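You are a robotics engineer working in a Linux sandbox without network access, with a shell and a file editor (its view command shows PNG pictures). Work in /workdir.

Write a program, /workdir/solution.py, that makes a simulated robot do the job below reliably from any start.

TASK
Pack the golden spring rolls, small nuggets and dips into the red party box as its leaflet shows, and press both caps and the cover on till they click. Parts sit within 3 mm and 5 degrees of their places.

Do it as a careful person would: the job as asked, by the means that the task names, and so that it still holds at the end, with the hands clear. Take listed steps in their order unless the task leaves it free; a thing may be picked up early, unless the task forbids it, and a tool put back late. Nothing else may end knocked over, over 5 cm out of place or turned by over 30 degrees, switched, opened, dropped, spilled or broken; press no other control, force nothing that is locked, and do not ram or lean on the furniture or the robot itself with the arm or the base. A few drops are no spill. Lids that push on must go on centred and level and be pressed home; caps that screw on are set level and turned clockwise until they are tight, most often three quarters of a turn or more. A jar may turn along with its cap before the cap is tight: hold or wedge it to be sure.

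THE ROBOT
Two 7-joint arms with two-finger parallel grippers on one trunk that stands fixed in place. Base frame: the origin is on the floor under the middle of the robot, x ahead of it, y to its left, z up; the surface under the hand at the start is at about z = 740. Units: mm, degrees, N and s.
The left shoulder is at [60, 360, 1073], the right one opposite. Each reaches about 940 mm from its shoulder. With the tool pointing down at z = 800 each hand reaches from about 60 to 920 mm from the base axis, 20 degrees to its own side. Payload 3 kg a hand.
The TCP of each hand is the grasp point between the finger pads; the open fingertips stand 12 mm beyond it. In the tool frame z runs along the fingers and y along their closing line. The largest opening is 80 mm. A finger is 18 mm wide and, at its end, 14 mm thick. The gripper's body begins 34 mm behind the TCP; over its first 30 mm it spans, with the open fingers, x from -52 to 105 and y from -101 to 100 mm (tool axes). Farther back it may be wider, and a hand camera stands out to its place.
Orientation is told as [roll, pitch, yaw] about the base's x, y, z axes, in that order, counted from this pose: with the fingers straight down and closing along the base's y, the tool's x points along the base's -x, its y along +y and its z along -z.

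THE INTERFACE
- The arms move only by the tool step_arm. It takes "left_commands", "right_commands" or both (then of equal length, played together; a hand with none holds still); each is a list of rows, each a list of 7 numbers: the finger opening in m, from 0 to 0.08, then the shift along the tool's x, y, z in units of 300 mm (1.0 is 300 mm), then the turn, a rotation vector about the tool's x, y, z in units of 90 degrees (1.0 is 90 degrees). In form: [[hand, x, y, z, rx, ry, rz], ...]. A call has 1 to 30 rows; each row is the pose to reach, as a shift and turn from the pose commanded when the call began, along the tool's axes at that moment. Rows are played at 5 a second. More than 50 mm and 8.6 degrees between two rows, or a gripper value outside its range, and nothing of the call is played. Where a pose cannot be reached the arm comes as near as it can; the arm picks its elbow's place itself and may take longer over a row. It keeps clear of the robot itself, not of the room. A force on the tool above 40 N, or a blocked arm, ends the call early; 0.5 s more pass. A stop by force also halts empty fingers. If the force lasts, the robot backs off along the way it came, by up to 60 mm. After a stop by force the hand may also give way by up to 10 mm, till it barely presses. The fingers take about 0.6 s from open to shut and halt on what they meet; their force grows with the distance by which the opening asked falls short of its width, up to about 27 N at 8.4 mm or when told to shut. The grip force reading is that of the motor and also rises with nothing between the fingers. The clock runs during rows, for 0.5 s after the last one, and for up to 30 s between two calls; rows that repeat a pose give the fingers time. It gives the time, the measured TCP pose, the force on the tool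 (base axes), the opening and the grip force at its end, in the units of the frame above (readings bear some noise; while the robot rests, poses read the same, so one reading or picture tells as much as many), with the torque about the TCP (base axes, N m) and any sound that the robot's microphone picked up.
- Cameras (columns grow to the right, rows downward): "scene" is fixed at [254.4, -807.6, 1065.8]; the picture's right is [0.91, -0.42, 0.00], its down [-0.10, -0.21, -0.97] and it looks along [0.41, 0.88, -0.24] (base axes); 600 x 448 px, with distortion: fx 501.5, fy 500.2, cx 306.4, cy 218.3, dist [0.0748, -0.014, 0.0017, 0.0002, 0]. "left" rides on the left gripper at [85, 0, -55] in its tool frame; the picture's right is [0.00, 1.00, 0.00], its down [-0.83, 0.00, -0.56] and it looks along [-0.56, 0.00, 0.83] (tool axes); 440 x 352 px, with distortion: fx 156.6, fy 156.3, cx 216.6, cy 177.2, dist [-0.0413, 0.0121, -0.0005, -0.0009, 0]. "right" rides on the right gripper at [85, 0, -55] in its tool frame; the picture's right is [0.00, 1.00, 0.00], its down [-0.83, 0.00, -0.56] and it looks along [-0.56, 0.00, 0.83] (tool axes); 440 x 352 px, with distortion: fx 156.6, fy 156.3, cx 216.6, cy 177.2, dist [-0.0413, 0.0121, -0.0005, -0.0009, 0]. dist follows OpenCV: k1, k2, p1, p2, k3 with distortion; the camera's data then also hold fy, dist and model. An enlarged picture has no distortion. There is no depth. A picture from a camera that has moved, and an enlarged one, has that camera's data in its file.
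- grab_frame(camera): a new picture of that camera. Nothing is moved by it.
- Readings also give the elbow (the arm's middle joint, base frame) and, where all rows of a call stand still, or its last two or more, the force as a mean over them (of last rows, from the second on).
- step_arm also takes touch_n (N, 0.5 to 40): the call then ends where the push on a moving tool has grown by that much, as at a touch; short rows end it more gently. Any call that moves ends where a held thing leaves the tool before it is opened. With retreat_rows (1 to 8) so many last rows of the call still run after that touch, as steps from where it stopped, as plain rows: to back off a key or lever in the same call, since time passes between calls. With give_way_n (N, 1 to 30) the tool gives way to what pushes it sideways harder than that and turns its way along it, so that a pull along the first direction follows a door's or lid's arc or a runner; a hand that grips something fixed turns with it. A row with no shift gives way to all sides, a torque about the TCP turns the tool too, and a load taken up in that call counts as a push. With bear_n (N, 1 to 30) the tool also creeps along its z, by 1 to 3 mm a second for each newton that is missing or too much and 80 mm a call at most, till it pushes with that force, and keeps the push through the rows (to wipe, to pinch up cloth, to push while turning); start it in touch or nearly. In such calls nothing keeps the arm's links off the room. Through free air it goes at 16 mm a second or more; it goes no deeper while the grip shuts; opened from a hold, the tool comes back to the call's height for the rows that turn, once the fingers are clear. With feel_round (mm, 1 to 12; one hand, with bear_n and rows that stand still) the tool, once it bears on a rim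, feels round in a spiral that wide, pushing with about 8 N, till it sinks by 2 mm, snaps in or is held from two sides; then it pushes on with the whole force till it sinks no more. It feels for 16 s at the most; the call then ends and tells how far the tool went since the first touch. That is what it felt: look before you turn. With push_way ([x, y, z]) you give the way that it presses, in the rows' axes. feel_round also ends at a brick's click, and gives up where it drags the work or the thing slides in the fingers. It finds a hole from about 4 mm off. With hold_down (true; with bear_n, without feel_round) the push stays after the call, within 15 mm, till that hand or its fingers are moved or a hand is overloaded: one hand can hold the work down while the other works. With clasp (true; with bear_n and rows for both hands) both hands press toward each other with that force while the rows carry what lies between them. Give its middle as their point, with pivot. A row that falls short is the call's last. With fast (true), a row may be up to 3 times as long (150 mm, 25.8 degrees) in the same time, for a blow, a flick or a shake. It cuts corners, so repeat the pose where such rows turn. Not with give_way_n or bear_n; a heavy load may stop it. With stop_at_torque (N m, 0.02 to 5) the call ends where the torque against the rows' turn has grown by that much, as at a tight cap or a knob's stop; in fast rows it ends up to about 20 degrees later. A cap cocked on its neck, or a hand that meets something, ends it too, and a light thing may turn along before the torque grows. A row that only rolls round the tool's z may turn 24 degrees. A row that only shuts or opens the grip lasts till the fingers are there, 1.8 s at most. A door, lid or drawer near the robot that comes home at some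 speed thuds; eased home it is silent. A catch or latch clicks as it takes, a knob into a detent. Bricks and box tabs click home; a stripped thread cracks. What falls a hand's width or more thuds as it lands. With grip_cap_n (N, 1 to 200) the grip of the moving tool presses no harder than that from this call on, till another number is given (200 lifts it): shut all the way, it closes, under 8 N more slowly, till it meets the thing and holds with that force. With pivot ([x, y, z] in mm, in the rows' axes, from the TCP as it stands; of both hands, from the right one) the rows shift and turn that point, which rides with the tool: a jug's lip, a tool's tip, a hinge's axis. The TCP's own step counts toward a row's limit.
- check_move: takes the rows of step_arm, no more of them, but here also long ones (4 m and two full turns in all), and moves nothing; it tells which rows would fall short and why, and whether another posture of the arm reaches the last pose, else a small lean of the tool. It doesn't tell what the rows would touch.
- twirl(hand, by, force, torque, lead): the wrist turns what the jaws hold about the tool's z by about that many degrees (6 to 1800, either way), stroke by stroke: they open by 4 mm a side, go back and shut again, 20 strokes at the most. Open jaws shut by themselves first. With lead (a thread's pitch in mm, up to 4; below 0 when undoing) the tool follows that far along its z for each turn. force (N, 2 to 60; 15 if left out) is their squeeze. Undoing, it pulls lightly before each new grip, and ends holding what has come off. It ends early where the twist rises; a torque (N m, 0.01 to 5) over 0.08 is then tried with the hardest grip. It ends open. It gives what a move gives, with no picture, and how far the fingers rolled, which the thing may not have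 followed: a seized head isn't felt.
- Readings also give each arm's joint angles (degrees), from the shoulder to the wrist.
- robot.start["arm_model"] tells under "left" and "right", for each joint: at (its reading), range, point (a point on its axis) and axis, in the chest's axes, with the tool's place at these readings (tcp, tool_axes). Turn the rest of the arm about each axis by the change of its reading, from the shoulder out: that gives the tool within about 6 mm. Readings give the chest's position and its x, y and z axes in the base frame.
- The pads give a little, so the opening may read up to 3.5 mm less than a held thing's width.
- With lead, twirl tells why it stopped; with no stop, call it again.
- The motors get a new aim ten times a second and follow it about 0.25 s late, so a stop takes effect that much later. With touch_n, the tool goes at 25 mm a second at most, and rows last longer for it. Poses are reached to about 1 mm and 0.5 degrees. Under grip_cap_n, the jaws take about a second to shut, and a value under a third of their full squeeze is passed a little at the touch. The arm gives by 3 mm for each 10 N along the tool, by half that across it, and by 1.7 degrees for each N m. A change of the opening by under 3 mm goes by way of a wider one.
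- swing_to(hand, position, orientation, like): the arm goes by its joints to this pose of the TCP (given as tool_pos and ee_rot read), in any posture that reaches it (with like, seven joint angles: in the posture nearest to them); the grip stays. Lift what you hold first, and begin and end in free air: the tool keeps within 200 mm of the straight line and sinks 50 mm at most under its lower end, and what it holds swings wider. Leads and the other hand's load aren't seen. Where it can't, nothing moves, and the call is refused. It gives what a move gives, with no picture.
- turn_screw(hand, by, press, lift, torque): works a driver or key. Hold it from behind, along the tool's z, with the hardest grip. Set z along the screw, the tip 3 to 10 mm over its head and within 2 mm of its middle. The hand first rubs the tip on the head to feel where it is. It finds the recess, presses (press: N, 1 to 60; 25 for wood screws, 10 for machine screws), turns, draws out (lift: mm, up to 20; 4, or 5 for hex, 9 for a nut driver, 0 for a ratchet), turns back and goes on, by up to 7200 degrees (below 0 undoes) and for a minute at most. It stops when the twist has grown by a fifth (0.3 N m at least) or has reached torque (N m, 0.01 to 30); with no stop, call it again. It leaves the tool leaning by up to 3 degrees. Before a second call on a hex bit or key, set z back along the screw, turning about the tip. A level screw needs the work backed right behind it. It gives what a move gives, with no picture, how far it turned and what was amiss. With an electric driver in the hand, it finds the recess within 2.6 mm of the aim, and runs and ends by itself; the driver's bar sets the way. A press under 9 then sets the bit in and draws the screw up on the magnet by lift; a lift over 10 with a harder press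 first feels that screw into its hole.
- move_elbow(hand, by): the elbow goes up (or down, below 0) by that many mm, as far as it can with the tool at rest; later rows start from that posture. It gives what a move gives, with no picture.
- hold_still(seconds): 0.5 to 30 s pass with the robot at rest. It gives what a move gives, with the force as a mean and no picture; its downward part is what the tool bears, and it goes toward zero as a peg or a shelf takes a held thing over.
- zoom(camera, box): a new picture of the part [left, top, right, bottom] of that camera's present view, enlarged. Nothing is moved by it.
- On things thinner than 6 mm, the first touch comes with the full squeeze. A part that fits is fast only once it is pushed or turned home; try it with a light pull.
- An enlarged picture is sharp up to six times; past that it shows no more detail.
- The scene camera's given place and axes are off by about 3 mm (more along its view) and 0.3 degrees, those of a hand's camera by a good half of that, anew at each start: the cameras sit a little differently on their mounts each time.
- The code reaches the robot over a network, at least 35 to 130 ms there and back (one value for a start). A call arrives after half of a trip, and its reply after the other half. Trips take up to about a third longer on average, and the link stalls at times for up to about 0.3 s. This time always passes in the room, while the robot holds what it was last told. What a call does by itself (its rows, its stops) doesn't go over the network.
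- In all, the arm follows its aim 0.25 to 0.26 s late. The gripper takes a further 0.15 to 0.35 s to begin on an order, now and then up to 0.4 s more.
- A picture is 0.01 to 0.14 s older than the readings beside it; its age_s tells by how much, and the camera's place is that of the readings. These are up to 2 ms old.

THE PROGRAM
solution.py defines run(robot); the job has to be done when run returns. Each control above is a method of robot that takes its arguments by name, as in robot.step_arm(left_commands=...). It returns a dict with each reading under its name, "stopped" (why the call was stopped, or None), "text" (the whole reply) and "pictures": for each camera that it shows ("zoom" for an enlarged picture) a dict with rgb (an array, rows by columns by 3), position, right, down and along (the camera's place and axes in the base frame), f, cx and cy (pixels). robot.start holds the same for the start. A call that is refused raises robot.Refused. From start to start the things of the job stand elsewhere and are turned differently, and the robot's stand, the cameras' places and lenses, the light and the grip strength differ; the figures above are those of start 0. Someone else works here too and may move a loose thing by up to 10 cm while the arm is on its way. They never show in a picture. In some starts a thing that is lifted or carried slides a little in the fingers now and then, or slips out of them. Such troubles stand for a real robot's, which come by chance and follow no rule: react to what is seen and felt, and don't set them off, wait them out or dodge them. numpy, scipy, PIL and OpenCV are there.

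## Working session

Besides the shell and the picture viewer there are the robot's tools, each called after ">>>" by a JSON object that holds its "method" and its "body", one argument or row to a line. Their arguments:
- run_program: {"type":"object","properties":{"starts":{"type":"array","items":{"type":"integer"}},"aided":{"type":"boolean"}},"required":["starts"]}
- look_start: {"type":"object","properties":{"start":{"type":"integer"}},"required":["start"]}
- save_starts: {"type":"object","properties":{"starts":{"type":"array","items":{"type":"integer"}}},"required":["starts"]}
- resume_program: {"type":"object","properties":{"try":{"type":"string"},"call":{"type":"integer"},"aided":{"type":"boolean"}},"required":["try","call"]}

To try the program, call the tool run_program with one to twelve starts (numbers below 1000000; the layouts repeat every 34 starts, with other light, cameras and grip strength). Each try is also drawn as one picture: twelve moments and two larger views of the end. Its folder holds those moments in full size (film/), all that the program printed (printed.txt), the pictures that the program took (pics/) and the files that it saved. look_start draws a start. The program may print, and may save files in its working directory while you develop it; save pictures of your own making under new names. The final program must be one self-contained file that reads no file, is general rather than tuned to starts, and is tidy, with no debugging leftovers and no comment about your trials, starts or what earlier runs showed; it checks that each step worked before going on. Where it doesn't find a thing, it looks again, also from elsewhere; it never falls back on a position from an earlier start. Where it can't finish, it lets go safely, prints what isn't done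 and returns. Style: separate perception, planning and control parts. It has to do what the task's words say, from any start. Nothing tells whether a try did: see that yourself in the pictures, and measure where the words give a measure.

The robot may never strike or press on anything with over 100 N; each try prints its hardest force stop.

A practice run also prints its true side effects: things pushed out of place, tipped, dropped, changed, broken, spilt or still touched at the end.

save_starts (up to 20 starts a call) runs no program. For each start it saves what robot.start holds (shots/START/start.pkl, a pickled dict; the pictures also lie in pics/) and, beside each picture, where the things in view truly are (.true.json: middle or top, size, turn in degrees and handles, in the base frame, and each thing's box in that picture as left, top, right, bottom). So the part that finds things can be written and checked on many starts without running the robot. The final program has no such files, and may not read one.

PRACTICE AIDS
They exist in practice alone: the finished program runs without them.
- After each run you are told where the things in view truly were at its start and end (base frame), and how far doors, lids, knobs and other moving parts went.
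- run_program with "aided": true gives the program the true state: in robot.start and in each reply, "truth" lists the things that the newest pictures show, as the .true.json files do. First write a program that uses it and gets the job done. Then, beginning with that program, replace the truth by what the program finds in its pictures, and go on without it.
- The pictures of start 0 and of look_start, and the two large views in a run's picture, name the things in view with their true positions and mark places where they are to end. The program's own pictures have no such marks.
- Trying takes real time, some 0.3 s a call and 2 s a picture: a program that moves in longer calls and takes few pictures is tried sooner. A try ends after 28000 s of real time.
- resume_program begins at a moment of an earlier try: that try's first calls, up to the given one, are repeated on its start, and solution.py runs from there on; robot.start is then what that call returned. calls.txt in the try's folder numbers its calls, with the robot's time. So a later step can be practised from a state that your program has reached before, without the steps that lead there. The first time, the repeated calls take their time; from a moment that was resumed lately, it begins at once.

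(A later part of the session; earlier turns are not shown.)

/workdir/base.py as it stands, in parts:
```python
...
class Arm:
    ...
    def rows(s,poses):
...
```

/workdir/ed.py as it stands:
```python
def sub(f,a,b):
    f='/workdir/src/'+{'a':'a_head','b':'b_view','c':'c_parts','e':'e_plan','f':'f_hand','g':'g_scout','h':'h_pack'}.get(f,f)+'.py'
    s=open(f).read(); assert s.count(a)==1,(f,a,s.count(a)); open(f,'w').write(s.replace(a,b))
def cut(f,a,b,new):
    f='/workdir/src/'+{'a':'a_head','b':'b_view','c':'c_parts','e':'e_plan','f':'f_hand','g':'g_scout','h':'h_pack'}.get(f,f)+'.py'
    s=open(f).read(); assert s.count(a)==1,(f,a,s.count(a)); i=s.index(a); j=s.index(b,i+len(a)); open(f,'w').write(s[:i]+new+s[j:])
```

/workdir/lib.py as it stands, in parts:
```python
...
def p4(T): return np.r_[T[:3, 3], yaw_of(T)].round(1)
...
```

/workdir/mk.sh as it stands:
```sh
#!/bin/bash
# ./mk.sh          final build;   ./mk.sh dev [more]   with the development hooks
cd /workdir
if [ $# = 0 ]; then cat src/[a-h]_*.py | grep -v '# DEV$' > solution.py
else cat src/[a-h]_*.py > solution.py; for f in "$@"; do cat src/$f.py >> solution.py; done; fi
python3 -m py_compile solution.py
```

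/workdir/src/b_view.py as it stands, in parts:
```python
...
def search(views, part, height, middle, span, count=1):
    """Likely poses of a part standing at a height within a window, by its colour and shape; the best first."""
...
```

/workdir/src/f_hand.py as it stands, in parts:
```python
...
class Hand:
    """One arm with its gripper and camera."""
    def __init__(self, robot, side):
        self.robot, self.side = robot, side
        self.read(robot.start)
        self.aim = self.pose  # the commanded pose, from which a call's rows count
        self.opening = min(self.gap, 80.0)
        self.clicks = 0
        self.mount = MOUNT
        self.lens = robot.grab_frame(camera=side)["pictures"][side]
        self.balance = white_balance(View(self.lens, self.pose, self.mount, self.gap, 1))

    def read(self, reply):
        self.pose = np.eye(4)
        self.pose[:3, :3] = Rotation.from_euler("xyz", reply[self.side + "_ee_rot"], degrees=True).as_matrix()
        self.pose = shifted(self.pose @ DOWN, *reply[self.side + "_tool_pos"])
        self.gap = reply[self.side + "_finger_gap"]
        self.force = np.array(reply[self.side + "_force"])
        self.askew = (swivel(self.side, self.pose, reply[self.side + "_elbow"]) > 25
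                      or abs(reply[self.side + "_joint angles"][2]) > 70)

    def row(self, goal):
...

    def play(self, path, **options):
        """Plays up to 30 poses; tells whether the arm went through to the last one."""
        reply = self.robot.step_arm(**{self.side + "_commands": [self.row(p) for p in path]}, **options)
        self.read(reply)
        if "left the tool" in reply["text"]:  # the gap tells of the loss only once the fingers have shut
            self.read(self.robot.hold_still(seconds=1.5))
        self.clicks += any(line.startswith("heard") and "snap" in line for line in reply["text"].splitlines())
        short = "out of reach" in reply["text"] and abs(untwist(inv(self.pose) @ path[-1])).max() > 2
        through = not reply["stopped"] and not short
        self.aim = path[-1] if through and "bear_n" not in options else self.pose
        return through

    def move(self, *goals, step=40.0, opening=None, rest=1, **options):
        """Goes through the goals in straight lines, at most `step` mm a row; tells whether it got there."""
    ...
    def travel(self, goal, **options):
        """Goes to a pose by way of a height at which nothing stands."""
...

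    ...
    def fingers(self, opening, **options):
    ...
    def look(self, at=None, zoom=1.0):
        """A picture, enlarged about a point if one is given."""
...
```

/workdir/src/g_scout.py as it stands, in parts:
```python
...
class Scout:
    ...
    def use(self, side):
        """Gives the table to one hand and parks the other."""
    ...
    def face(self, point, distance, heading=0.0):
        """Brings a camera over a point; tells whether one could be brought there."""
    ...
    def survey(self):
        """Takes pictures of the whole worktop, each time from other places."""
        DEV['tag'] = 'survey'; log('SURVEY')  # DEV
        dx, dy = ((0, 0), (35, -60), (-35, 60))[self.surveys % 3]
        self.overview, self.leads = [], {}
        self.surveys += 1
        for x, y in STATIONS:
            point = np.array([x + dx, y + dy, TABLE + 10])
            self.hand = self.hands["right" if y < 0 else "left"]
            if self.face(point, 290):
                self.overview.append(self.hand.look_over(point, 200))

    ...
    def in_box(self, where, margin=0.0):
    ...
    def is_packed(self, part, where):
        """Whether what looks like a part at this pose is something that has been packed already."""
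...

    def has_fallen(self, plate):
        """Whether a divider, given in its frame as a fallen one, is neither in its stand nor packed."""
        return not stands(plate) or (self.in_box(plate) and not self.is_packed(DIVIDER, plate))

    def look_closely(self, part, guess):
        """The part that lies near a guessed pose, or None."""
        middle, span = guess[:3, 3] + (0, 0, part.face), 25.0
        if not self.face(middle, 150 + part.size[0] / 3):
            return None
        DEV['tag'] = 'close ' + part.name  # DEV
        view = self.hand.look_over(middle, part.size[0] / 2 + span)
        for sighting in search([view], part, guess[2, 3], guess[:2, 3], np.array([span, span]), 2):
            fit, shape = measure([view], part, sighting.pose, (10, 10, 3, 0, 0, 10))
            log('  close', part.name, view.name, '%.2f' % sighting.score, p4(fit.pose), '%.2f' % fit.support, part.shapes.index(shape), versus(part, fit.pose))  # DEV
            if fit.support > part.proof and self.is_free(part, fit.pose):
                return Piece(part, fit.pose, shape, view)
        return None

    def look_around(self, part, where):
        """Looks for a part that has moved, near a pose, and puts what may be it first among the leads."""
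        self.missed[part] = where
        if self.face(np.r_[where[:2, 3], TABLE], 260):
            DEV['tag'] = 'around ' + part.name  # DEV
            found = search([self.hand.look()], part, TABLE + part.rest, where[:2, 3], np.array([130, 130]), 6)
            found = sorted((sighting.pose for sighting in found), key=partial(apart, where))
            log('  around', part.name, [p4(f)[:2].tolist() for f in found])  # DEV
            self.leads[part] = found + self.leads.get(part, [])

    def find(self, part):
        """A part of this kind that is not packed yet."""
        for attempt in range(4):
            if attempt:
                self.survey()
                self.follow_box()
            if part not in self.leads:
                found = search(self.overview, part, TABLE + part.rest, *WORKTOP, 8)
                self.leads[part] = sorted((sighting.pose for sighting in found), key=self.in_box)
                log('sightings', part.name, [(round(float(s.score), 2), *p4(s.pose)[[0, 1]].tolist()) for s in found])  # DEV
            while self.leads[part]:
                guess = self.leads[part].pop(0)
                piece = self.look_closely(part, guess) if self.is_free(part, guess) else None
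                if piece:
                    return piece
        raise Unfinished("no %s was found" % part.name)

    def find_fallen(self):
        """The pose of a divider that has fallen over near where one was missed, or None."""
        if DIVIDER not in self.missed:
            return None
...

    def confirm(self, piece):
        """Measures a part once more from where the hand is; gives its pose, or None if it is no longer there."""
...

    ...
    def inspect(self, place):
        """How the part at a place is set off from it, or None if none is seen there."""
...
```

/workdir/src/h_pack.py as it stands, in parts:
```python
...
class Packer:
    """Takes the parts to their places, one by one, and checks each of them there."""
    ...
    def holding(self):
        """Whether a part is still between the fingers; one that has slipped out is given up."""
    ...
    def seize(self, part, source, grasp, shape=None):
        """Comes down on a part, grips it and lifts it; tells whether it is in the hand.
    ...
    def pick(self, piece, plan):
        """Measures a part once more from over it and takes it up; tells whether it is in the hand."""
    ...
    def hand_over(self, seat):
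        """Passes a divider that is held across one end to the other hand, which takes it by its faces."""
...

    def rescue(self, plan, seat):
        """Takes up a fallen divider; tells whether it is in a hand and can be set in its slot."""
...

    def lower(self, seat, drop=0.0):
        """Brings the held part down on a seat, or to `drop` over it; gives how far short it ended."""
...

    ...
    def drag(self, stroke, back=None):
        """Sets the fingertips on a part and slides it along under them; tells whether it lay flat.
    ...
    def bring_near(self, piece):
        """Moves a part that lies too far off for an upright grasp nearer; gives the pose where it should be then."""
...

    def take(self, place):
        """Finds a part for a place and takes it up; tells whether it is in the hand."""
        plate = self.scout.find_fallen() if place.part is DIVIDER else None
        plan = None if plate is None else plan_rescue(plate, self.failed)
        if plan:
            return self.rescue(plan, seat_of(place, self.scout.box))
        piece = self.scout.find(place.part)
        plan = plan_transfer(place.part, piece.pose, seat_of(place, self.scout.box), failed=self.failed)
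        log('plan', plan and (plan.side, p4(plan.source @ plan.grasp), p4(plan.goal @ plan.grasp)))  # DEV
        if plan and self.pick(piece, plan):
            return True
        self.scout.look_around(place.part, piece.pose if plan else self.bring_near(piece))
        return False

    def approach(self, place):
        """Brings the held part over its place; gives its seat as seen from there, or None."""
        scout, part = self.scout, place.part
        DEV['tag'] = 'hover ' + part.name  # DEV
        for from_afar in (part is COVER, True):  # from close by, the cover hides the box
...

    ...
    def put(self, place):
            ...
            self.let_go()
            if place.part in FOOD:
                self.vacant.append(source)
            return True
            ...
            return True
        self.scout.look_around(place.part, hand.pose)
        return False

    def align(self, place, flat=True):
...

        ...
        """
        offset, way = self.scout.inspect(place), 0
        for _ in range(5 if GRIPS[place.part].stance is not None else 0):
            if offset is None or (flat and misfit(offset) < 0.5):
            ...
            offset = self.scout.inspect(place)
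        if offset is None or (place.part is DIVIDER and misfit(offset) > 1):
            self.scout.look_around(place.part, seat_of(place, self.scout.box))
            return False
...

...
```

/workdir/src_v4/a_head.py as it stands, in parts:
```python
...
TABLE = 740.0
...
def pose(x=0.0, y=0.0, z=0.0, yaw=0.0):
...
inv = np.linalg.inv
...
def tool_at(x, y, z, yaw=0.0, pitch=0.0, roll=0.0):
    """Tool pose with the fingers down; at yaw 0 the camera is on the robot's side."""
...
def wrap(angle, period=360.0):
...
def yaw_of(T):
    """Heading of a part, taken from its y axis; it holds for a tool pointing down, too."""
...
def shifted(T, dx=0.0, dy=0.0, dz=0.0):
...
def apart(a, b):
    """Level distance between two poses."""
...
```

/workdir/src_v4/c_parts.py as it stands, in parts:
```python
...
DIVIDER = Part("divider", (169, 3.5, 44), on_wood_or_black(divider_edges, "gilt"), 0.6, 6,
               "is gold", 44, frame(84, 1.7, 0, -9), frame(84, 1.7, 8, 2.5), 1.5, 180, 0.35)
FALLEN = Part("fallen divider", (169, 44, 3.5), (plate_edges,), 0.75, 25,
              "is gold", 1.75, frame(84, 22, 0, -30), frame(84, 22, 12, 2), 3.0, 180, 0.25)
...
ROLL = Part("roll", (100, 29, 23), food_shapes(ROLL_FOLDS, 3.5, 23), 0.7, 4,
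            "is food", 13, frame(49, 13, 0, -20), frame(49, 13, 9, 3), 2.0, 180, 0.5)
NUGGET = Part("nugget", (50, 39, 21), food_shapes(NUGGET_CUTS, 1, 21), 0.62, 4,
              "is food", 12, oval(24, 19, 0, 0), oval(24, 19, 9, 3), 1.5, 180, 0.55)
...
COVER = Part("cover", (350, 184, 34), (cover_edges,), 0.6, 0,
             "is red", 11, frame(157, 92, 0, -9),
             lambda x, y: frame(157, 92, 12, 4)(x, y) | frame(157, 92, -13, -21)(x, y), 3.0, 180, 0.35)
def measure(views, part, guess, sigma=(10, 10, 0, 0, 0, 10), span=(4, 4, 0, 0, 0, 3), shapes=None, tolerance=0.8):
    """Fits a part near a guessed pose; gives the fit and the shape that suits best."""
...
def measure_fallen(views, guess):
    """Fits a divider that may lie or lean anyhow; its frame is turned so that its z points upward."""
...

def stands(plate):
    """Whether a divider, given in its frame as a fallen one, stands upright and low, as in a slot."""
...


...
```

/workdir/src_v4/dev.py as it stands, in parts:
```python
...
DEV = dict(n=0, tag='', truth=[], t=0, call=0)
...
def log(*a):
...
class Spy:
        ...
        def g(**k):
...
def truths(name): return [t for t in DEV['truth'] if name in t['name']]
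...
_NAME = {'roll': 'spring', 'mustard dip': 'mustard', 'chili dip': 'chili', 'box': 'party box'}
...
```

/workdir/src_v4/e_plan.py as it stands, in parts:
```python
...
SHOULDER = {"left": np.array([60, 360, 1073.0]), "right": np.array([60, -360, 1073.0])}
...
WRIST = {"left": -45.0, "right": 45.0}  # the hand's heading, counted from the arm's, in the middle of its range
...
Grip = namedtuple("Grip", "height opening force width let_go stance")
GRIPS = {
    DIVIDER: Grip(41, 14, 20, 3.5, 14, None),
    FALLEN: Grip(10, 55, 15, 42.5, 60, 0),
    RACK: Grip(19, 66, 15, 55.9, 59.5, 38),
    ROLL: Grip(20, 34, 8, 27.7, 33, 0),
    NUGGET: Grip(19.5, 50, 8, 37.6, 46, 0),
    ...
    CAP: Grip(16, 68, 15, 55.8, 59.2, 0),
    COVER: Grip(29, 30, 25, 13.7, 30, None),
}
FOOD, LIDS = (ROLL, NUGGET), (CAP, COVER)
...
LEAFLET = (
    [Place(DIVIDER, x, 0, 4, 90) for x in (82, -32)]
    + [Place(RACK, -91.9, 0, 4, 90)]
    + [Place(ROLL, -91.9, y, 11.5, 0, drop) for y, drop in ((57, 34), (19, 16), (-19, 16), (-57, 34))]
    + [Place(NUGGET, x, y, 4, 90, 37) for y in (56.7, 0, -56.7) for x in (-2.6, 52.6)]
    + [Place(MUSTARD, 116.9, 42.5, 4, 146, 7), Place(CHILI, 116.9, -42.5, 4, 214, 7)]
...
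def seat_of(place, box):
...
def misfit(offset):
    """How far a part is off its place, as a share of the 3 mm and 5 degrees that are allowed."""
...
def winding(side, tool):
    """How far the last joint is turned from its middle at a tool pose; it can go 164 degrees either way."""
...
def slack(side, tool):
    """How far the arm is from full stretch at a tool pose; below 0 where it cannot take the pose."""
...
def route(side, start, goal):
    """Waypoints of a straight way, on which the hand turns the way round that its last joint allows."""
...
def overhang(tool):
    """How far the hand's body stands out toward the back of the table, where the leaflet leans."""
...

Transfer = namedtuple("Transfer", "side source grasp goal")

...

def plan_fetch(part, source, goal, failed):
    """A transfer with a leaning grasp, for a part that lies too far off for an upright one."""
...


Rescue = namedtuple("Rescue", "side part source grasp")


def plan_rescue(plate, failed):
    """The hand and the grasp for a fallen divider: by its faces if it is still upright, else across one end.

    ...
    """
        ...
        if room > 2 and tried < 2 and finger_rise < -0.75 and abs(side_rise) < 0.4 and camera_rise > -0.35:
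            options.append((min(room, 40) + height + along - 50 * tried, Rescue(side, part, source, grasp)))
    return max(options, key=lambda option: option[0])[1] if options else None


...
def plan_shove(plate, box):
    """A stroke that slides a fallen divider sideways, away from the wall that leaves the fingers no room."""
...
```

View /workdir/o.png

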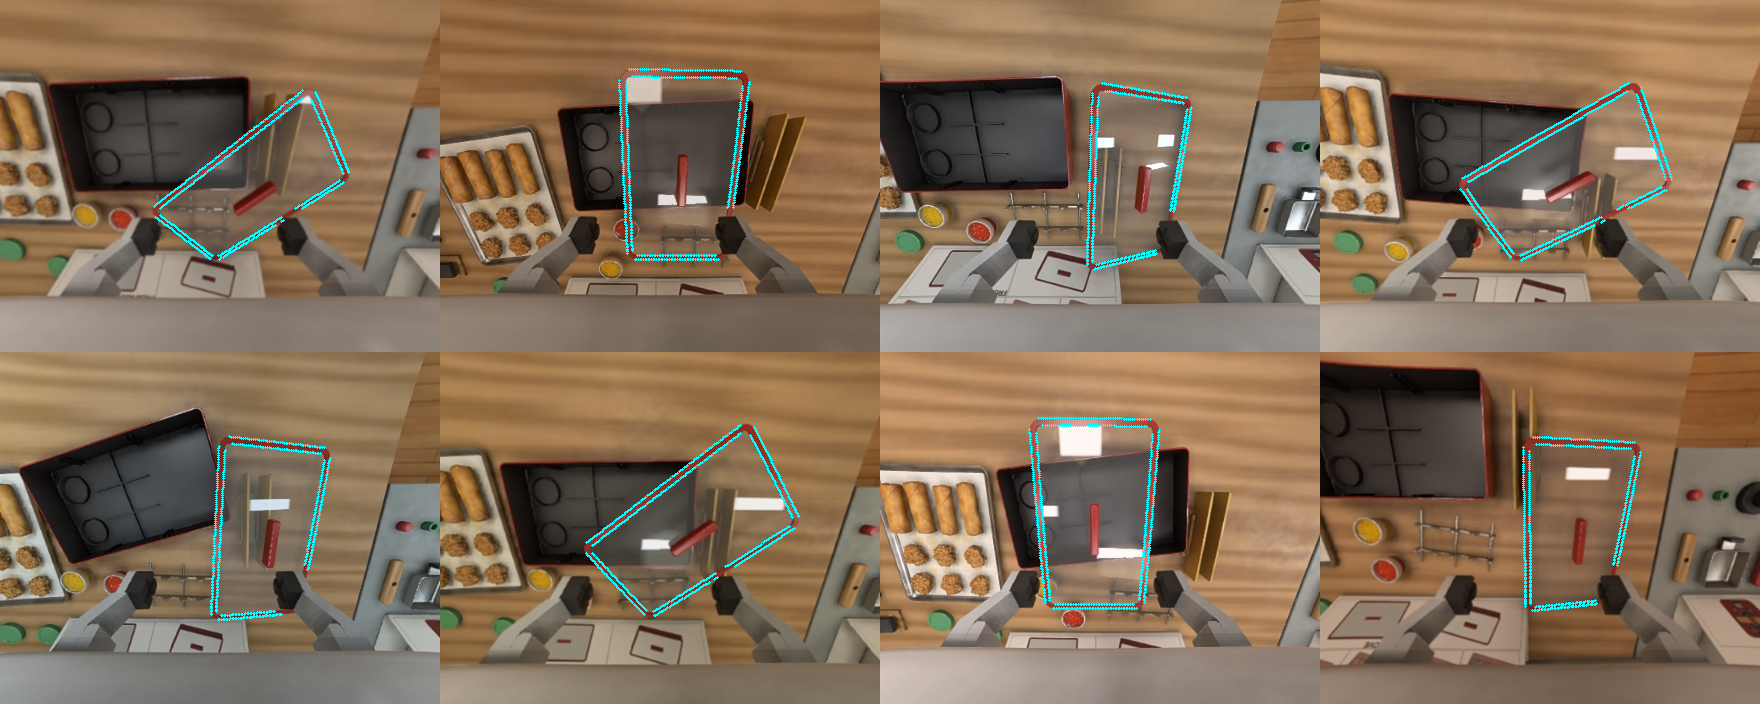

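```bash
cd /workdir && rm -rf src_v5 && cp -r src src_v5 && python3 - <<'EOF'
from ed import *
sub('c','''def stands(plate):''','''def measure_stray(views, part, guess):
    """Fits a part that has come down on other things, at any height and slant, from coarse to fine."""
    sigma = (20, 20, 20, 0 if part in (ROLL, NUGGET) else 10, 10, 10)
    for tolerance in (1.5 + part.size[0] / 70, 1.5 + part.size[0] / 200):
        guess = measure(views, part, guess, sigma, None, part.shapes[:2], tolerance)[0].pose
    return measure(views, part, guess, sigma, None, tolerance=1.5)[0]


def fit_strays(views, part, middle):
    """Fits all that looks like a fallen part of this kind about a point."""
    span = np.array([150, 150])
    if part is DIVIDER:
        return [measure_fallen(views, sighting.pose) for view in views
                for sighting in search([view], FALLEN, TABLE + FALLEN.rest, middle, span, 2)]
    askew = part._replace(likeness=0.75 * part.likeness)
    return [measure_stray(views, part, sighting.pose) for height in (10, 32, 54)
            for sighting in search(views[:1], askew, TABLE + height, middle, span, 7 if part is NUGGET else 4)]


def stands(plate):''')
cut('g','    def has_fallen(self, plate):','    def look_closely','''    def is_astray(self, part, where):
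        """Whether a part at this pose, which is neither as laid out nor packed, needs a rescue.

        A divider is given in its frame as a fallen one.
        """
        if part is DIVIDER:
            return not stands(where) or (self.in_box(where) and not self.is_packed(DIVIDER, where))
        seats = [seat_of(place, self.box) for place in self.packed if place.part is part]
        return (where[2, 2] > 0.8 and (self.in_box(where) or where[2, 3] > TABLE + 9)
                and all(np.linalg.norm((seat - where)[:3, 3]) > 12 for seat in seats))

''')
sub('g','''        self.missed[part] = where
        if self.face(''','''        if self.face(''')
sub('g','''    def find(self, part):''','''    def miss(self, part, where):
        """Notes where a part was lost or not taken, and looks for it there."""
        self.missed[part] = where
        self.look_around(part, where)

    def find(self, part):''')
cut('g','    def find_fallen(self):','    def confirm(self, piece):','''    def find_stray(self, part):
        """The pose of a part that has fallen over, or onto other things, near where one was missed; or None."""
        if part not in self.missed:
            return None
        middle = np.r_[self.missed.pop(part)[:2, 3], TABLE + FALLEN.rest]
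        DEV['tag'] = 'fallen'  # DEV
        steps = ((-60, 0, 0), (40, 90, 0), (40, -90, 0))
        views = [self.hand.look() for step in steps if self.face(middle + step, max(240, 0.8 * part.size[0]))]
        fits = fit_strays(views, part, middle[:2]) if len(views) > 1 else []
        for f in fits: log('  fallen', views[0].name, p4(f.pose), f.pose[2, :3] * 100, '%.2f' % f.support, f.spread * 10, self.is_astray(part, f.pose)) if f.support > 0.55 else None  # DEV
        log('  truth', [(t['centre'], t['yaw'], t['tilt']) for t in truths(_NAME.get(part.name, part.name)) if 'stand' not in t['name'] and np.hypot(*(t['centre'] - middle)[:2]) < 120])  # DEV
        fits = [f for f in fits if f.support > FALLEN.proof and f.spread.max() < 0.8 and self.is_astray(part, f.pose)]
        return max(fits, key=lambda fit: fit.support).pose if fits else None

''')
# planning
cut('e','Transfer = namedtuple(','def plan_fetch','''Transfer = namedtuple("Transfer", "side part source grasp goal")


def plan_transfer(part, source, goal, lean=0.0, failed=()):
    """The hand and the grasp, in the part's frame, that take a part from one pose to another most easily.

    A round part may be grasped from any side, and food off its middle; the tool poses of failed grasps are avoided.
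    A leaning grasp reaches farther; it keeps the part's heading.
    """
    turns = [(0, flip) for flip in (0, 180)]
    if not part.period:
        turns = [(yaw - flip - yaw_of(source), flip) for yaw in range(-180, 180, 10) for flip in (0, 180)]
    shares = (0, -0.25, 0.25) if part in FOOD else (0,)
    options = []
    for side, (turn, flip), share in product(SHOULDER, turns, shares):
        start = source @ pose(yaw=turn)
        grasp = tool_at(share * part.size[0], 0, GRIPS[part].height + lean / 10, flip, lean)
        end = pose(*goal[:3, 3], yaw_of(start)) if lean else goal
        tools = [start @ grasp, end @ grasp]
        room = min(slack(side, shifted(tool, dz=dz)) for tool in tools for dz in (0, 60))
        first, last = (winding(side, tool) + WRIST[side] for tool in tools)
        ease = min(room, 40) - 0.05 * (abs(first) + abs(last - first)) - 2 * max(overhang(tools[0]) - 800, 0)
        tried = sum(apart(tool, tools[0]) < 10 and abs(wrap(yaw_of(tool) - yaw_of(tools[0]), 180)) < 25
                    for tool in failed)
        if room > 2:
            merit = (room if lean else ease) - 50 * tried - 160 * abs(share)
            options.append((merit, Transfer(side, part, start, grasp, end)))
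    return max(options, key=lambda option: option[0])[1] if options else None


''')
sub('e','''Rescue = namedtuple("Rescue", "side part source grasp")


def plan_rescue(plate, failed):''','''def plan_rescue(plate, goal, failed):''')
sub('e','''            options.append((min(room, 40) + height + along - 50 * tried, Rescue(side, part, source, grasp)))''',
'''            options.append((min(room, 40) + height + along - 50 * tried, Transfer(side, part, source, grasp, goal)))''')
sub('e','COVER: Grip(29, 30, 25, 13.7, 30, None)','COVER: Grip(29, 44, 25, 13.7, 30, None)')
# control
sub('f','''        self.robot, self.side = robot, side
        self.read(robot.start)
''','''        self.robot, self.side = robot, side
        self.clicks = 0
        self.read(robot.start)
''')
sub('f','''        self.clicks = 0
        self.mount''','''        self.mount''')
sub('f','''        self.clicks += any(line.startswith("heard") and "snap" in line for line in reply["text"].splitlines())
''','')
sub('f','''        self.askew = (''','''        self.clicks += any(line.startswith("heard") and "snap" in line for line in reply["text"].splitlines())
        self.askew = (''')
cut('h','    def rescue(self, plan, seat):','    def lower(','''    def rescue(self, plan):
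        """Takes up a part that has gone astray; tells whether it is in a hand and can be set in its place."""
        log('  RESCUE', plan.side, plan.part.name, p4(plan.source @ plan.grasp))  # DEV
        over = shifted(plan.source @ plan.grasp, dz=60)
        if self.scout.use(plan.side).travel(over, opening=80) and self.seize(plan.part, plan.source, plan.grasp):
            if plan.part is FALLEN:
                self.hand_over(plan.goal)
        elif plan.part is FALLEN and self.scout.in_box(plan.source):
            self.drag(plan_shove(plan.source, self.scout.box))
        if not self.holding():
            self.scout.miss(DIVIDER if plan.part is FALLEN else plan.part, plan.source)
        return self.holding()

''')
cut('h','    def take(self, place):','    def approach(','''    def take(self, place):
        """Finds a part for a place, one that has gone astray first, and takes it up; tells whether it is in a hand."""
        part, seat = place.part, seat_of(place, self.scout.box)
        stray = self.scout.find_stray(part)
        if stray is not None:
            plan = (plan_rescue if part is DIVIDER else partial(plan_transfer, part))(stray, seat, failed=self.failed)
            if plan:
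                return self.rescue(plan)
        piece = self.scout.find(part)
        plan = plan_transfer(part, piece.pose, seat_of(place, self.scout.box), failed=self.failed)
        log('plan', plan and (plan.side, p4(plan.source @ plan.grasp), p4(plan.goal @ plan.grasp)))  # DEV
        if plan is None:
            self.scout.look_around(part, self.bring_near(piece))
        elif not self.pick(piece, plan):
            self.scout.miss(part, piece.pose)
        return self.holding()

''')
sub('h','''            if place.part in FOOD:
                self.vacant.append(source)''','''            if place.part in FOOD and not self.scout.in_box(source, 60):
                self.vacant.append(source)''')
sub('h','''        self.scout.look_around(place.part, hand.pose)
''','''        self.scout.miss(place.part, hand.pose)
''')
sub('h','''        if offset is None or (place.part is DIVIDER and misfit(offset) > 1):
            self.scout.look_around(place.part, seat_of(place, self.scout.box))''','''        if offset is None or misfit(offset) > (3 if slides else 1):
            self.scout.miss(place.part, seat_of(place, self.scout.box))''')
sub('h','''        offset, way = self.scout.inspect(place), 0
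        for _ in range(5 if GRIPS[place.part].stance is not None else 0):''','''        offset, way, slides = self.scout.inspect(place), 0, GRIPS[place.part].stance is not None
        for _ in range(5 if slides else 0):''')
EOF
grep -n "find_fallen\|has_fallen\|Rescue\|look_around" src/[a-h]_*.py | grep -v DEV; python3 - <<'EOF'
import os; os.chdir('/workdir')
from lib import *
import time
for run in sorted(glob.glob('runs/052_*')):
    vs=views(run[5:],'fallen'); lost=vs[0].d['extra']['lost']; t0=time.time()
    fits=fit_strays(vs,COVER,lost[:2,3]); f=max(fits,key=lambda f:f.support)
    print(run[-3:],'%.1fs'%(time.time()-t0),p4(f.pose),[round(float(g.support),2) for g in fits])
EOF
```

```text
src/g_scout.py:148:    def look_around(self, part, where):
src/g_scout.py:160:        self.look_around(part, where)
src/h_pack.py:163:            self.scout.look_around(part, self.bring_near(piece))
205 9.5s [699.3 293.  780.6 -50.8] [0.9, 0.34, 0.5, 0.9, 0.38]
206 9.4s [592.2 157.2 792.2  -0.4] [0.36, 0.34, 0.36, 0.35, 0.98, 0.35]
208 9.8s [702.9 369.9 769.3  -2.3] [0.36, 0.92, 0.92, 0.36, 0.92, 0.36]
209 8.8s [615.7 256.8 791.6 -60.7] [1.0, 0.39, 0.39, 1.0, 0.55]
211 10.1s [647.7 345.4 780.3  -3. ] [0.97, 0.33, 0.97, 0.43, 0.97, 0.38]
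212 8.9s [630.5 269.1 791.7 -52.9] [1.0, 0.38, 0.4, 1.0, 0.56]
214 7.4s [576.7 112.4 791.9   0.1] [0.62, 0.38, 0.27, 1.0]
215 7.5s [709.9 413.8 765.8   0.3] [0.97, 0.34, 0.97, 0.34, 0.97, 0.39]
```

```bash
cd /workdir && cat > src/x_drop5.py <<'EOF'


_pack, _travel = Packer.pack, Hand.travel
X = dict(armed=False, rng=None, packer=None)
def _pack2(self, place):
    if X['rng'] is None:
        X['rng'] = r = np.random.default_rng(int(self.scout.box[0, 3] * 100))
        X['which'] = {int(r.integers(3, 7)), int(r.integers(7, 13)), int(r.integers(7, 13)), 15, 16, 17}
    X['packer'] = self; k = LEAFLET.index(place); X['armed'] = k in X['which']; X['which'].discard(k); X['seat'] = seat_of(place, self.scout.box)
    return _pack(self, place)
def _travel2(h, goal, **o):
    p = X['packer']
    if X['armed'] and p.hold is not None and apart(goal, X['seat']) < 100:
        X['armed'] = False
        path = [h.aim] + route(h.side, h.aim, goal) + [goal] * 3
        n = len(path) - 3; k = int(X['rng'].integers(max(n // 2 - 1, 1) if p.hold.part is not COVER else 1, n)); rows = []
        if k > 14: h.move(*path[1:k - 10], rest=0); path = path[k - 11:]; k = 11
        for i, q in enumerate(path[:k + 3]):
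            h.opening = 0 if i < k else GRIPS[p.hold.part].let_go + 3; rows.append(h.row(q))
        h.read(h.robot.step_arm(**{h.side + '_commands': rows})); h.aim = h.pose
        h.fingers(0); log('  TEST DROP row', k, 'of', n, p4(inv(p.scout.box) @ h.pose))
        return False
    return _travel(h, goal, **o)
Packer.pack, Hand.travel = _pack2, _travel2
EOF
./mk.sh dev x_drop5
```

```text
(no output)
```

>>> {"method": "run_program", "body": {
  "starts": [204,207,216,217,218,219],
  "aided": true
}}

```text
start 204: the program ran to its end; ended at 1214 s after 550 calls; force stops 0; side effects: none; picture: runs/053_start204/film.png
truly, at the start (base frame, mm): party box middle [557.0, 101.0, 766.0], turned -81.0 degrees; gold divider middle [552.0, 340.0, 768.0], turned -102.0 degrees; gold divider middle [546.0, 310.0, 768.0], turned -102.0 degrees; roll rack middle [751.0, 271.0, 749.0], turned 3.0 degrees; golden spring roll middle [503.0, -166.0, 755.0], turned 13.0 degrees; golden spring roll middle [515.0, -213.0, 755.0], turned 8.0 degrees; golden spring roll middle [520.0, -261.0, 755.0], turned 12.0 degrees; golden spring roll middle [532.0, -307.0, 755.0], turned 7.0 degrees; small nugget middle [601.0, -157.0, 754.0], turned 18.0 degrees; small nugget middle [612.0, -220.0, 754.0], turned 0.0 degrees; small nugget middle [624.0, -283.0, 754.0], turned 14.0 degrees; small nugget middle [668.0, -145.0, 754.0], turned 4.0 degrees; small nugget middle [679.0, -208.0, 754.0], turned 22.0 degrees; small nugget middle [691.0, -271.0, 754.0], turned 7.0 degrees; chili dip cup middle [725.0, 114.0, 756.0], turned -82.0 degrees; mustard dip cup middle [739.0, -35.0, 756.0], turned -117.0 degrees
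truly, at the end (base frame, mm): party box middle [557.0, 102.0, 766.0], turned -82.0 degrees; gold divider middle [552.0, 134.0, 766.0], turned -82.0 degrees; gold divider middle [569.0, 21.0, 766.0], turned -82.0 degrees; roll rack middle [544.0, 193.0, 753.0], turned 99.0 degrees; golden spring roll middle [600.0, 202.0, 763.0], turned -81.0 degrees; golden spring roll middle [525.0, 190.0, 763.0], turned -81.0 degrees; golden spring roll middle [562.0, 196.0, 763.0], turned -81.0 degrees; golden spring roll middle [488.0, 185.0, 763.0], turned -81.0 degrees; small nugget middle [601.0, -157.0, 754.0], turned 18.0 degrees; small nugget middle [612.0, -220.0, 754.0], turned 0.0 degrees; small nugget middle [624.0, -283.0, 754.0], turned 14.0 degrees; small nugget middle [668.0, -145.0, 754.0], turned 4.0 degrees; small nugget middle [614.0, -4.0, 754.0], turned 32.0 degrees; small nugget middle [691.0, -271.0, 754.0], turned 7.0 degrees; chili dip cup middle [725.0, 114.0, 756.0], turned -82.0 degrees; mustard dip cup middle [739.0, -35.0, 756.0], turned -117.0 degrees
Stopped: a nugget could not be set in its place
Not done: the nugget at (-3, 57) in the box is not packed.
Not done: the nugget at (53, 57) in the box is not packed.
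Not done: the nugget at (-3, 0) in the box is not packed.
Not done: the nugget at (53, 0) in the box is not packed.
Not done: the nugget at (-3, -57) in the box is not packed.
Not done: the nugget at (53, -57) in the box is not packed.
Not done: the mustard dip at (117, 42) in the box is not packed.
Not done: the chili dip at (117, -42) in the box is not packed.
Not done: the cap at (117, 42) in the box is not packed.
Not done: the cap at (117, -42) in the box is not packed.
Not done: the cover at (0, 0) in the box is not packed.

start 207: the program ran to its end; ended at 1053 s after 467 calls; force stops 0; side effects: none; picture: runs/053_start207/film.png
truly, at the start (base frame, mm): party box middle [579.0, 99.0, 766.0], turned -90.0 degrees; gold divider middle [558.0, 333.0, 768.0], turned -94.0 degrees; gold divider middle [556.0, 303.0, 768.0], turned -94.0 degrees; roll rack middle [761.0, 190.0, 749.0], turned 0.0 degrees; golden spring roll middle [551.0, -123.0, 755.0], turned -1.0 degrees; golden spring roll middle [551.0, -171.0, 755.0], turned -6.0 degrees; golden spring roll middle [544.0, -218.0, 755.0], turned -2.0 degrees; golden spring roll middle [544.0, -266.0, 755.0], turned -7.0 degrees; small nugget middle [648.0, -138.0, 754.0], turned 4.0 degrees; small nugget middle [644.0, -201.0, 754.0], turned -14.0 degrees; small nugget middle [639.0, -265.0, 754.0], turned 0.0 degrees; small nugget middle [716.0, -143.0, 754.0], turned -10.0 degrees; small nugget middle [711.0, -206.0, 754.0], turned 8.0 degrees; small nugget middle [707.0, -270.0, 754.0], turned -7.0 degrees; chili dip cup middle [736.0, 61.0, 756.0], turned -97.0 degrees; mustard dip cup middle [752.0, -32.0, 756.0], turned -76.0 degrees
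truly, at the end (base frame, mm): party box middle [578.0, 99.0, 766.0], turned -90.0 degrees; gold divider middle [578.0, 132.0, 766.0], turned -90.0 degrees; gold divider middle [579.0, 18.0, 766.0], turned -90.0 degrees; roll rack middle [579.0, 190.0, 753.0], turned -90.0 degrees; golden spring roll middle [597.0, 192.0, 763.0], turned -89.0 degrees; golden spring roll middle [566.0, 40.0, 762.0], turned 2.0 degrees; golden spring roll middle [635.0, 191.0, 763.0], turned -90.0 degrees; golden spring roll middle [560.0, 192.0, 763.0], turned -90.0 degrees; small nugget middle [648.0, -138.0, 754.0], turned 4.0 degrees; small nugget middle [644.0, -201.0, 754.0], turned -14.0 degrees; small nugget middle [639.0, -265.0, 754.0], turned 0.0 degrees; small nugget middle [716.0, -143.0, 754.0], turned -10.0 degrees; small nugget middle [711.0, -206.0, 754.0], turned 8.0 degrees; small nugget middle [707.0, -270.0, 754.0], turned -7.0 degrees; chili dip cup middle [736.0, 61.0, 756.0], turned -97.0 degrees; mustard dip cup middle [752.0, -32.0, 756.0], turned -76.0 degrees
Stopped: a roll could not be set in its place
Not done: the roll at (-92, -57) in the box is not packed.
Not done: the nugget at (-3, 57) in the box is not packed.
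Not done: the nugget at (53, 57) in the box is not packed.
Not done: the nugget at (-3, 0) in the box is not packed.
Not done: the nugget at (53, 0) in the box is not packed.
Not done: the nugget at (-3, -57) in the box is not packed.
Not done: the nugget at (53, -57) in the box is not packed.
Not done: the mustard dip at (117, 42) in the box is not packed.
Not done: the chili dip at (117, -42) in the box is not packed.
Not done: the cap at (117, 42) in the box is not packed.
Not done: the cap at (117, -42) in the box is not packed.
Not done: the cover at (0, 0) in the box is not packed.

start 216: the program ran to its end; ended at 1848 s after 966 calls; force stops 0; side effects: none; picture: runs/053_start216/film.png
truly, at the start (base frame, mm): party box middle [584.0, 113.0, 766.0], turned -82.0 degrees; gold divider middle [598.0, 340.0, 768.0], turned -88.0 degrees; gold divider middle [599.0, 310.0, 768.0], turned -88.0 degrees; roll rack middle [769.0, 197.0, 749.0], turned -4.0 degrees; golden spring roll middle [529.0, -147.0, 755.0], turned 0.0 degrees; golden spring roll middle [529.0, -195.0, 755.0], turned -5.0 degrees; golden spring roll middle [524.0, -243.0, 755.0], turned -1.0 degrees; golden spring roll middle [525.0, -291.0, 755.0], turned -6.0 degrees; small nugget middle [626.0, -160.0, 754.0], turned 5.0 degrees; small nugget middle [623.0, -224.0, 754.0], turned -13.0 degrees; small nugget middle [620.0, -288.0, 754.0], turned 1.0 degrees; small nugget middle [694.0, -163.0, 754.0], turned -9.0 degrees; small nugget middle [691.0, -227.0, 754.0], turned 9.0 degrees; small nugget middle [688.0, -291.0, 754.0], turned -6.0 degrees; chili dip cup middle [756.0, 41.0, 756.0], turned -81.0 degrees; mustard dip cup middle [784.0, -51.0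, 756.0], turned -108.0 degrees
truly, at the end (base frame, mm): party box middle [582.0, 114.0, 766.0], turned -82.0 degrees; gold divider middle [577.0, 146.0, 766.0], turned -82.0 degrees; gold divider middle [593.0, 32.0, 766.0], turned -82.0 degrees; roll rack middle [570.0, 205.0, 753.0], turned -82.0 degrees; golden spring roll middle [626.0, 211.0, 763.0], turned -82.0 degrees; golden spring roll middle [513.0, 199.0, 763.0], turned -82.0 degrees; golden spring roll middle [588.0, 206.0, 763.0], turned -82.0 degrees; golden spring roll middle [551.0, 201.0, 763.0], turned -82.0 degrees; small nugget middle [638.0, 124.0, 754.0], turned 7.0 degrees; small nugget middle [589.0, 61.0, 754.0], turned 7.0 degrees; small nugget middle [645.0, 69.0, 754.0], turned 8.0 degrees; small nugget middle [534.0, 54.0, 754.0], turned 8.0 degrees; small nugget middle [582.0, 116.0, 754.0], turned 8.0 degrees; small nugget middle [526.0, 110.0, 754.0], turned 8.0 degrees; chili dip cup middle [556.0, -8.0, 760.0], turned -110.0 degrees; dip cup cap middle [887.0, -131.0, 745.0], turned -96.0 degrees
Stopped: a cap could not be set in its place
Not done: the cap at (117, 42) in the box is not packed.
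Not done: the cap at (117, -42) in the box is not packed.
Not done: the cover at (0, 0) in the box is not packed.

start 217: the program ran to its end; ended at 757 s after 364 calls; force stops 0; side effects: none; picture: runs/053_start217/film.png
truly, at the start (base frame, mm): party box middle [596.0, 112.0, 766.0], turned -94.0 degrees; gold divider middle [546.0, 357.0, 768.0], turned -94.0 degrees; gold divider middle [544.0, 327.0, 768.0], turned -94.0 degrees; roll rack middle [773.0, 188.0, 749.0], turned -5.0 degrees; golden spring roll middle [554.0, -140.0, 755.0], turned 8.0 degrees; golden spring roll middle [561.0, -188.0, 755.0], turned 3.0 degrees; golden spring roll middle [562.0, -236.0, 755.0], turned 7.0 degrees; golden spring roll middle [569.0, -284.0, 755.0], turned 2.0 degrees; small nugget middle [652.0, -140.0, 754.0], turned 13.0 degrees; small nugget middle [658.0, -204.0, 754.0], turned -5.0 degrees; small nugget middle [663.0, -268.0, 754.0], turned 9.0 degrees; small nugget middle [720.0, -134.0, 754.0], turned -1.0 degrees; small nugget middle [726.0, -198.0, 754.0], turned 17.0 degrees; small nugget middle [731.0, -262.0, 754.0], turned 2.0 degrees; chili dip cup middle [748.0, 43.0, 756.0], turned -86.0 degrees; mustard dip cup middle [773.0, -30.0, 756.0], turned -81.0 degrees
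truly, at the end (base frame, mm): party box middle [511.0, 149.0, 766.0], turned -94.0 degrees; gold divider middle [506.0, 68.0, 766.0], turned -94.0 degrees; gold divider middle [514.0, 182.0, 766.0], turned -94.0 degrees; roll rack middle [518.0, 242.0, 753.0], turned -94.0 degrees; golden spring roll middle [554.0, -140.0, 755.0], turned 8.0 degrees; golden spring roll middle [561.0, -188.0, 755.0], turned 3.0 degrees; golden spring roll middle [574.0, 238.0, 763.0], turned -94.0 degrees; golden spring roll middle [509.0, 37.0, 765.0], turned 4.0 degrees; small nugget middle [652.0, -140.0, 754.0], turned 13.0 degrees; small nugget middle [658.0, -204.0, 754.0], turned -5.0 degrees; small nugget middle [663.0, -268.0, 754.0], turned 9.0 degrees; small nugget middle [720.0, -134.0, 754.0], turned -1.0 degrees; small nugget middle [726.0, -198.0, 754.0], turned 17.0 degrees; small nugget middle [731.0, -262.0, 754.0], turned 2.0 degrees; chili dip cup middle [748.0, 43.0, 756.0], turned -86.0 degrees; mustard dip cup middle [773.0, -30.0, 756.0], turned -81.0 degrees
Stopped: a roll could not be set in its place
Not done: the roll at (-92, 19) in the box is not packed.
Not done: the roll at (-92, -19) in the box is not packed.
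Not done: the roll at (-92, -57) in the box is not packed.
Not done: the nugget at (-3, 57) in the box is not packed.
Not done: the nugget at (53, 57) in the box is not packed.
Not done: the nugget at (-3, 0) in the box is not packed.
Not done: the nugget at (53, 0) in the box is not packed.
Not done: the nugget at (-3, -57) in the box is not packed.
Not done: the nugget at (53, -57) in the box is not packed.
Not done: the mustard dip at (117, 42) in the box is not packed.
Not done: the chili dip at (117, -42) in the box is not packed.
Not done: the cap at (117, 42) in the box is not packed.
Not done: the cap at (117, -42) in the box is not packed.
Not done: the cover at (0, 0) in the box is not packed.

start 218: the program ran to its end; ended at 2397 s after 1330 calls; force stops 1, the hardest at 40 N; side effects: none; picture: runs/053_start218/film.png
truly, at the start (base frame, mm): party box middle [568.0, 89.0, 766.0], turned -83.0 degrees; gold divider middle [631.0, 350.0, 768.0], turned -84.0 degrees; gold divider middle [634.0, 320.0, 768.0], turned -84.0 degrees; roll rack middle [779.0, 181.0, 749.0], turned 2.0 degrees; golden spring roll middle [545.0, -158.0, 755.0], turned 0.0 degrees; golden spring roll middle [545.0, -206.0, 755.0], turned -5.0 degrees; golden spring roll middle [540.0, -254.0, 755.0], turned -1.0 degrees; golden spring roll middle [541.0, -302.0, 755.0], turned -6.0 degrees; small nugget middle [642.0, -170.0, 754.0], turned 5.0 degrees; small nugget middle [639.0, -234.0, 754.0], turned -13.0 degrees; small nugget middle [637.0, -298.0, 754.0], turned 1.0 degrees; small nugget middle [710.0, -173.0, 754.0], turned -9.0 degrees; small nugget middle [707.0, -237.0, 754.0], turned 9.0 degrees; small nugget middle [704.0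, -301.0, 754.0], turned -6.0 degrees; chili dip cup middle [800.0, 49.0, 756.0], turned -65.0 degrees; mustard dip cup middle [742.0, -42.0, 756.0], turned -65.0 degrees
truly, at the end (base frame, mm): party box middle [569.0, 81.0, 766.0], turned -84.0 degrees; gold divider middle [576.0, -1.0, 766.0], turned -84.0 degrees; gold divider middle [566.0, 113.0, 766.0], turned -84.0 degrees; roll rack middle [559.0, 174.0, 753.0], turned 95.0 degrees; golden spring roll middle [616.0, 178.0, 763.0], turned -84.0 degrees; golden spring roll middle [503.0, 167.0, 763.0], turned -84.0 degrees; golden spring roll middle [578.0, 175.0, 763.0], turned -84.0 degrees; golden spring roll middle [541.0, 171.0, 763.0], turned -84.0 degrees; small nugget middle [617.0, 22.0, 795.0], turned -6.0 degrees; small nugget middle [629.0, 47.0, 779.0], turned 8.0 degrees; small nugget middle [637.0, -298.0, 754.0], turned 2.0 degrees; small nugget middle [625.0, 90.0, 754.0], turned 7.0 degrees; small nugget middle [629.0, 52.0, 759.0], turned 16.0 degrees; small nugget middle [626.0, 17.0, 763.0], turned 6.0 degrees; chili dip cup middle [800.0, 49.0, 756.0], turned -65.0 degrees; mustard dip cup middle [742.0, -42.0, 756.0], turned -65.0 degrees
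Stopped: a nugget could not be set in its place
Not done: the nugget at (53, 57) in the box is not packed.
Not done: the nugget at (-3, 0) in the box is not packed.
Not done: the nugget at (53, 0) in the box is not packed.
Not done: the nugget at (-3, -57) in the box is not packed.
Not done: the nugget at (53, -57) in the box is not packed.
Not done: the mustard dip at (117, 42) in the box is not packed.
Not done: the chili dip at (117, -42) in the box is not packed.
Not done: the cap at (117, 42) in the box is not packed.
Not done: the cap at (117, -42) in the box is not packed.
Not done: the cover at (0, 0) in the box is not packed.

start 219: the program ran to its end; ended at 1272 s after 623 calls; force stops 0; side effects: none; picture: runs/053_start219/film.png
truly, at the start (base frame, mm): party box middle [570.0, 22.0, 766.0], turned -90.0 degrees; gold divider middle [695.0, 235.0, 768.0], turned -89.0 degrees; gold divider middle [695.0, 205.0, 768.0], turned -89.0 degrees; roll rack middle [780.0, 90.0, 749.0], turned 0.0 degrees; golden spring roll middle [586.0, -233.0, 755.0], turned 5.0 degrees; golden spring roll middle [591.0, -281.0, 755.0], turned 0.0 degrees; golden spring roll middle [589.0, -329.0, 755.0], turned 4.0 degrees; golden spring roll middle [594.0, -377.0, 755.0], turned -1.0 degrees; small nugget middle [684.0, -237.0, 754.0], turned 10.0 degrees; small nugget middle [687.0, -301.0, 754.0], turned -8.0 degrees; small nugget middle [689.0, -365.0, 754.0], turned 6.0 degrees; small nugget middle [752.0, -235.0, 754.0], turned -4.0 degrees; small nugget middle [754.0, -299.0, 754.0], turned 14.0 degrees; small nugget middle [757.0, -363.0, 754.0], turned -1.0 degrees; chili dip cup middle [740.0, -40.0, 756.0], turned -94.0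 degrees; mustard dip cup middle [789.0, -129.0, 756.0], turned -94.0 degrees
truly, at the end (base frame, mm): party box middle [571.0, 22.0, 766.0], turned -90.0 degrees; gold divider middle [571.0, 55.0, 766.0], turned -90.0 degrees; gold divider middle [571.0, -59.0, 766.0], turned -90.0 degrees; roll rack middle [570.0, 113.0, 753.0], turned -90.0 degrees; golden spring roll middle [628.0, 114.0, 763.0], turned -90.0 degrees; golden spring roll middle [552.0, 115.0, 763.0], turned -90.0 degrees; golden spring roll middle [589.0, 114.0, 763.0], turned -90.0 degrees; golden spring roll middle [513.0, 114.0, 763.0], turned -90.0 degrees; small nugget middle [571.0, -32.0, 754.0], turned 0.0 degrees; small nugget middle [628.0, -31.0, 754.0], turned 1.0 degrees; small nugget middle [616.0, -93.0, 754.0], turned 124.0 degrees; small nugget middle [515.0, 25.0, 754.0], turned 1.0 degrees; small nugget middle [628.0, 25.0, 754.0], turned 1.0 degrees; small nugget middle [569.0, 24.0, 754.0], turned -1.0 degrees; chili dip cup middle [740.0, -40.0, 756.0], turned -94.0 degrees; mustard dip cup middle [789.0, -129.0, 756.0], turned -94.0 degrees
Stopped: no nugget was found
Not done: the nugget at (53, -57) in the box is not packed.
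Not done: the mustard dip at (117, 42) in the box is not packed.
Not done: the chili dip at (117, -42) in the box is not packed.
Not done: the cap at (117, 42) in the box is not packed.
Not done: the cap at (117, -42) in the box is not packed.
Not done: the cover at (0, 0) in the box is not packed.
```

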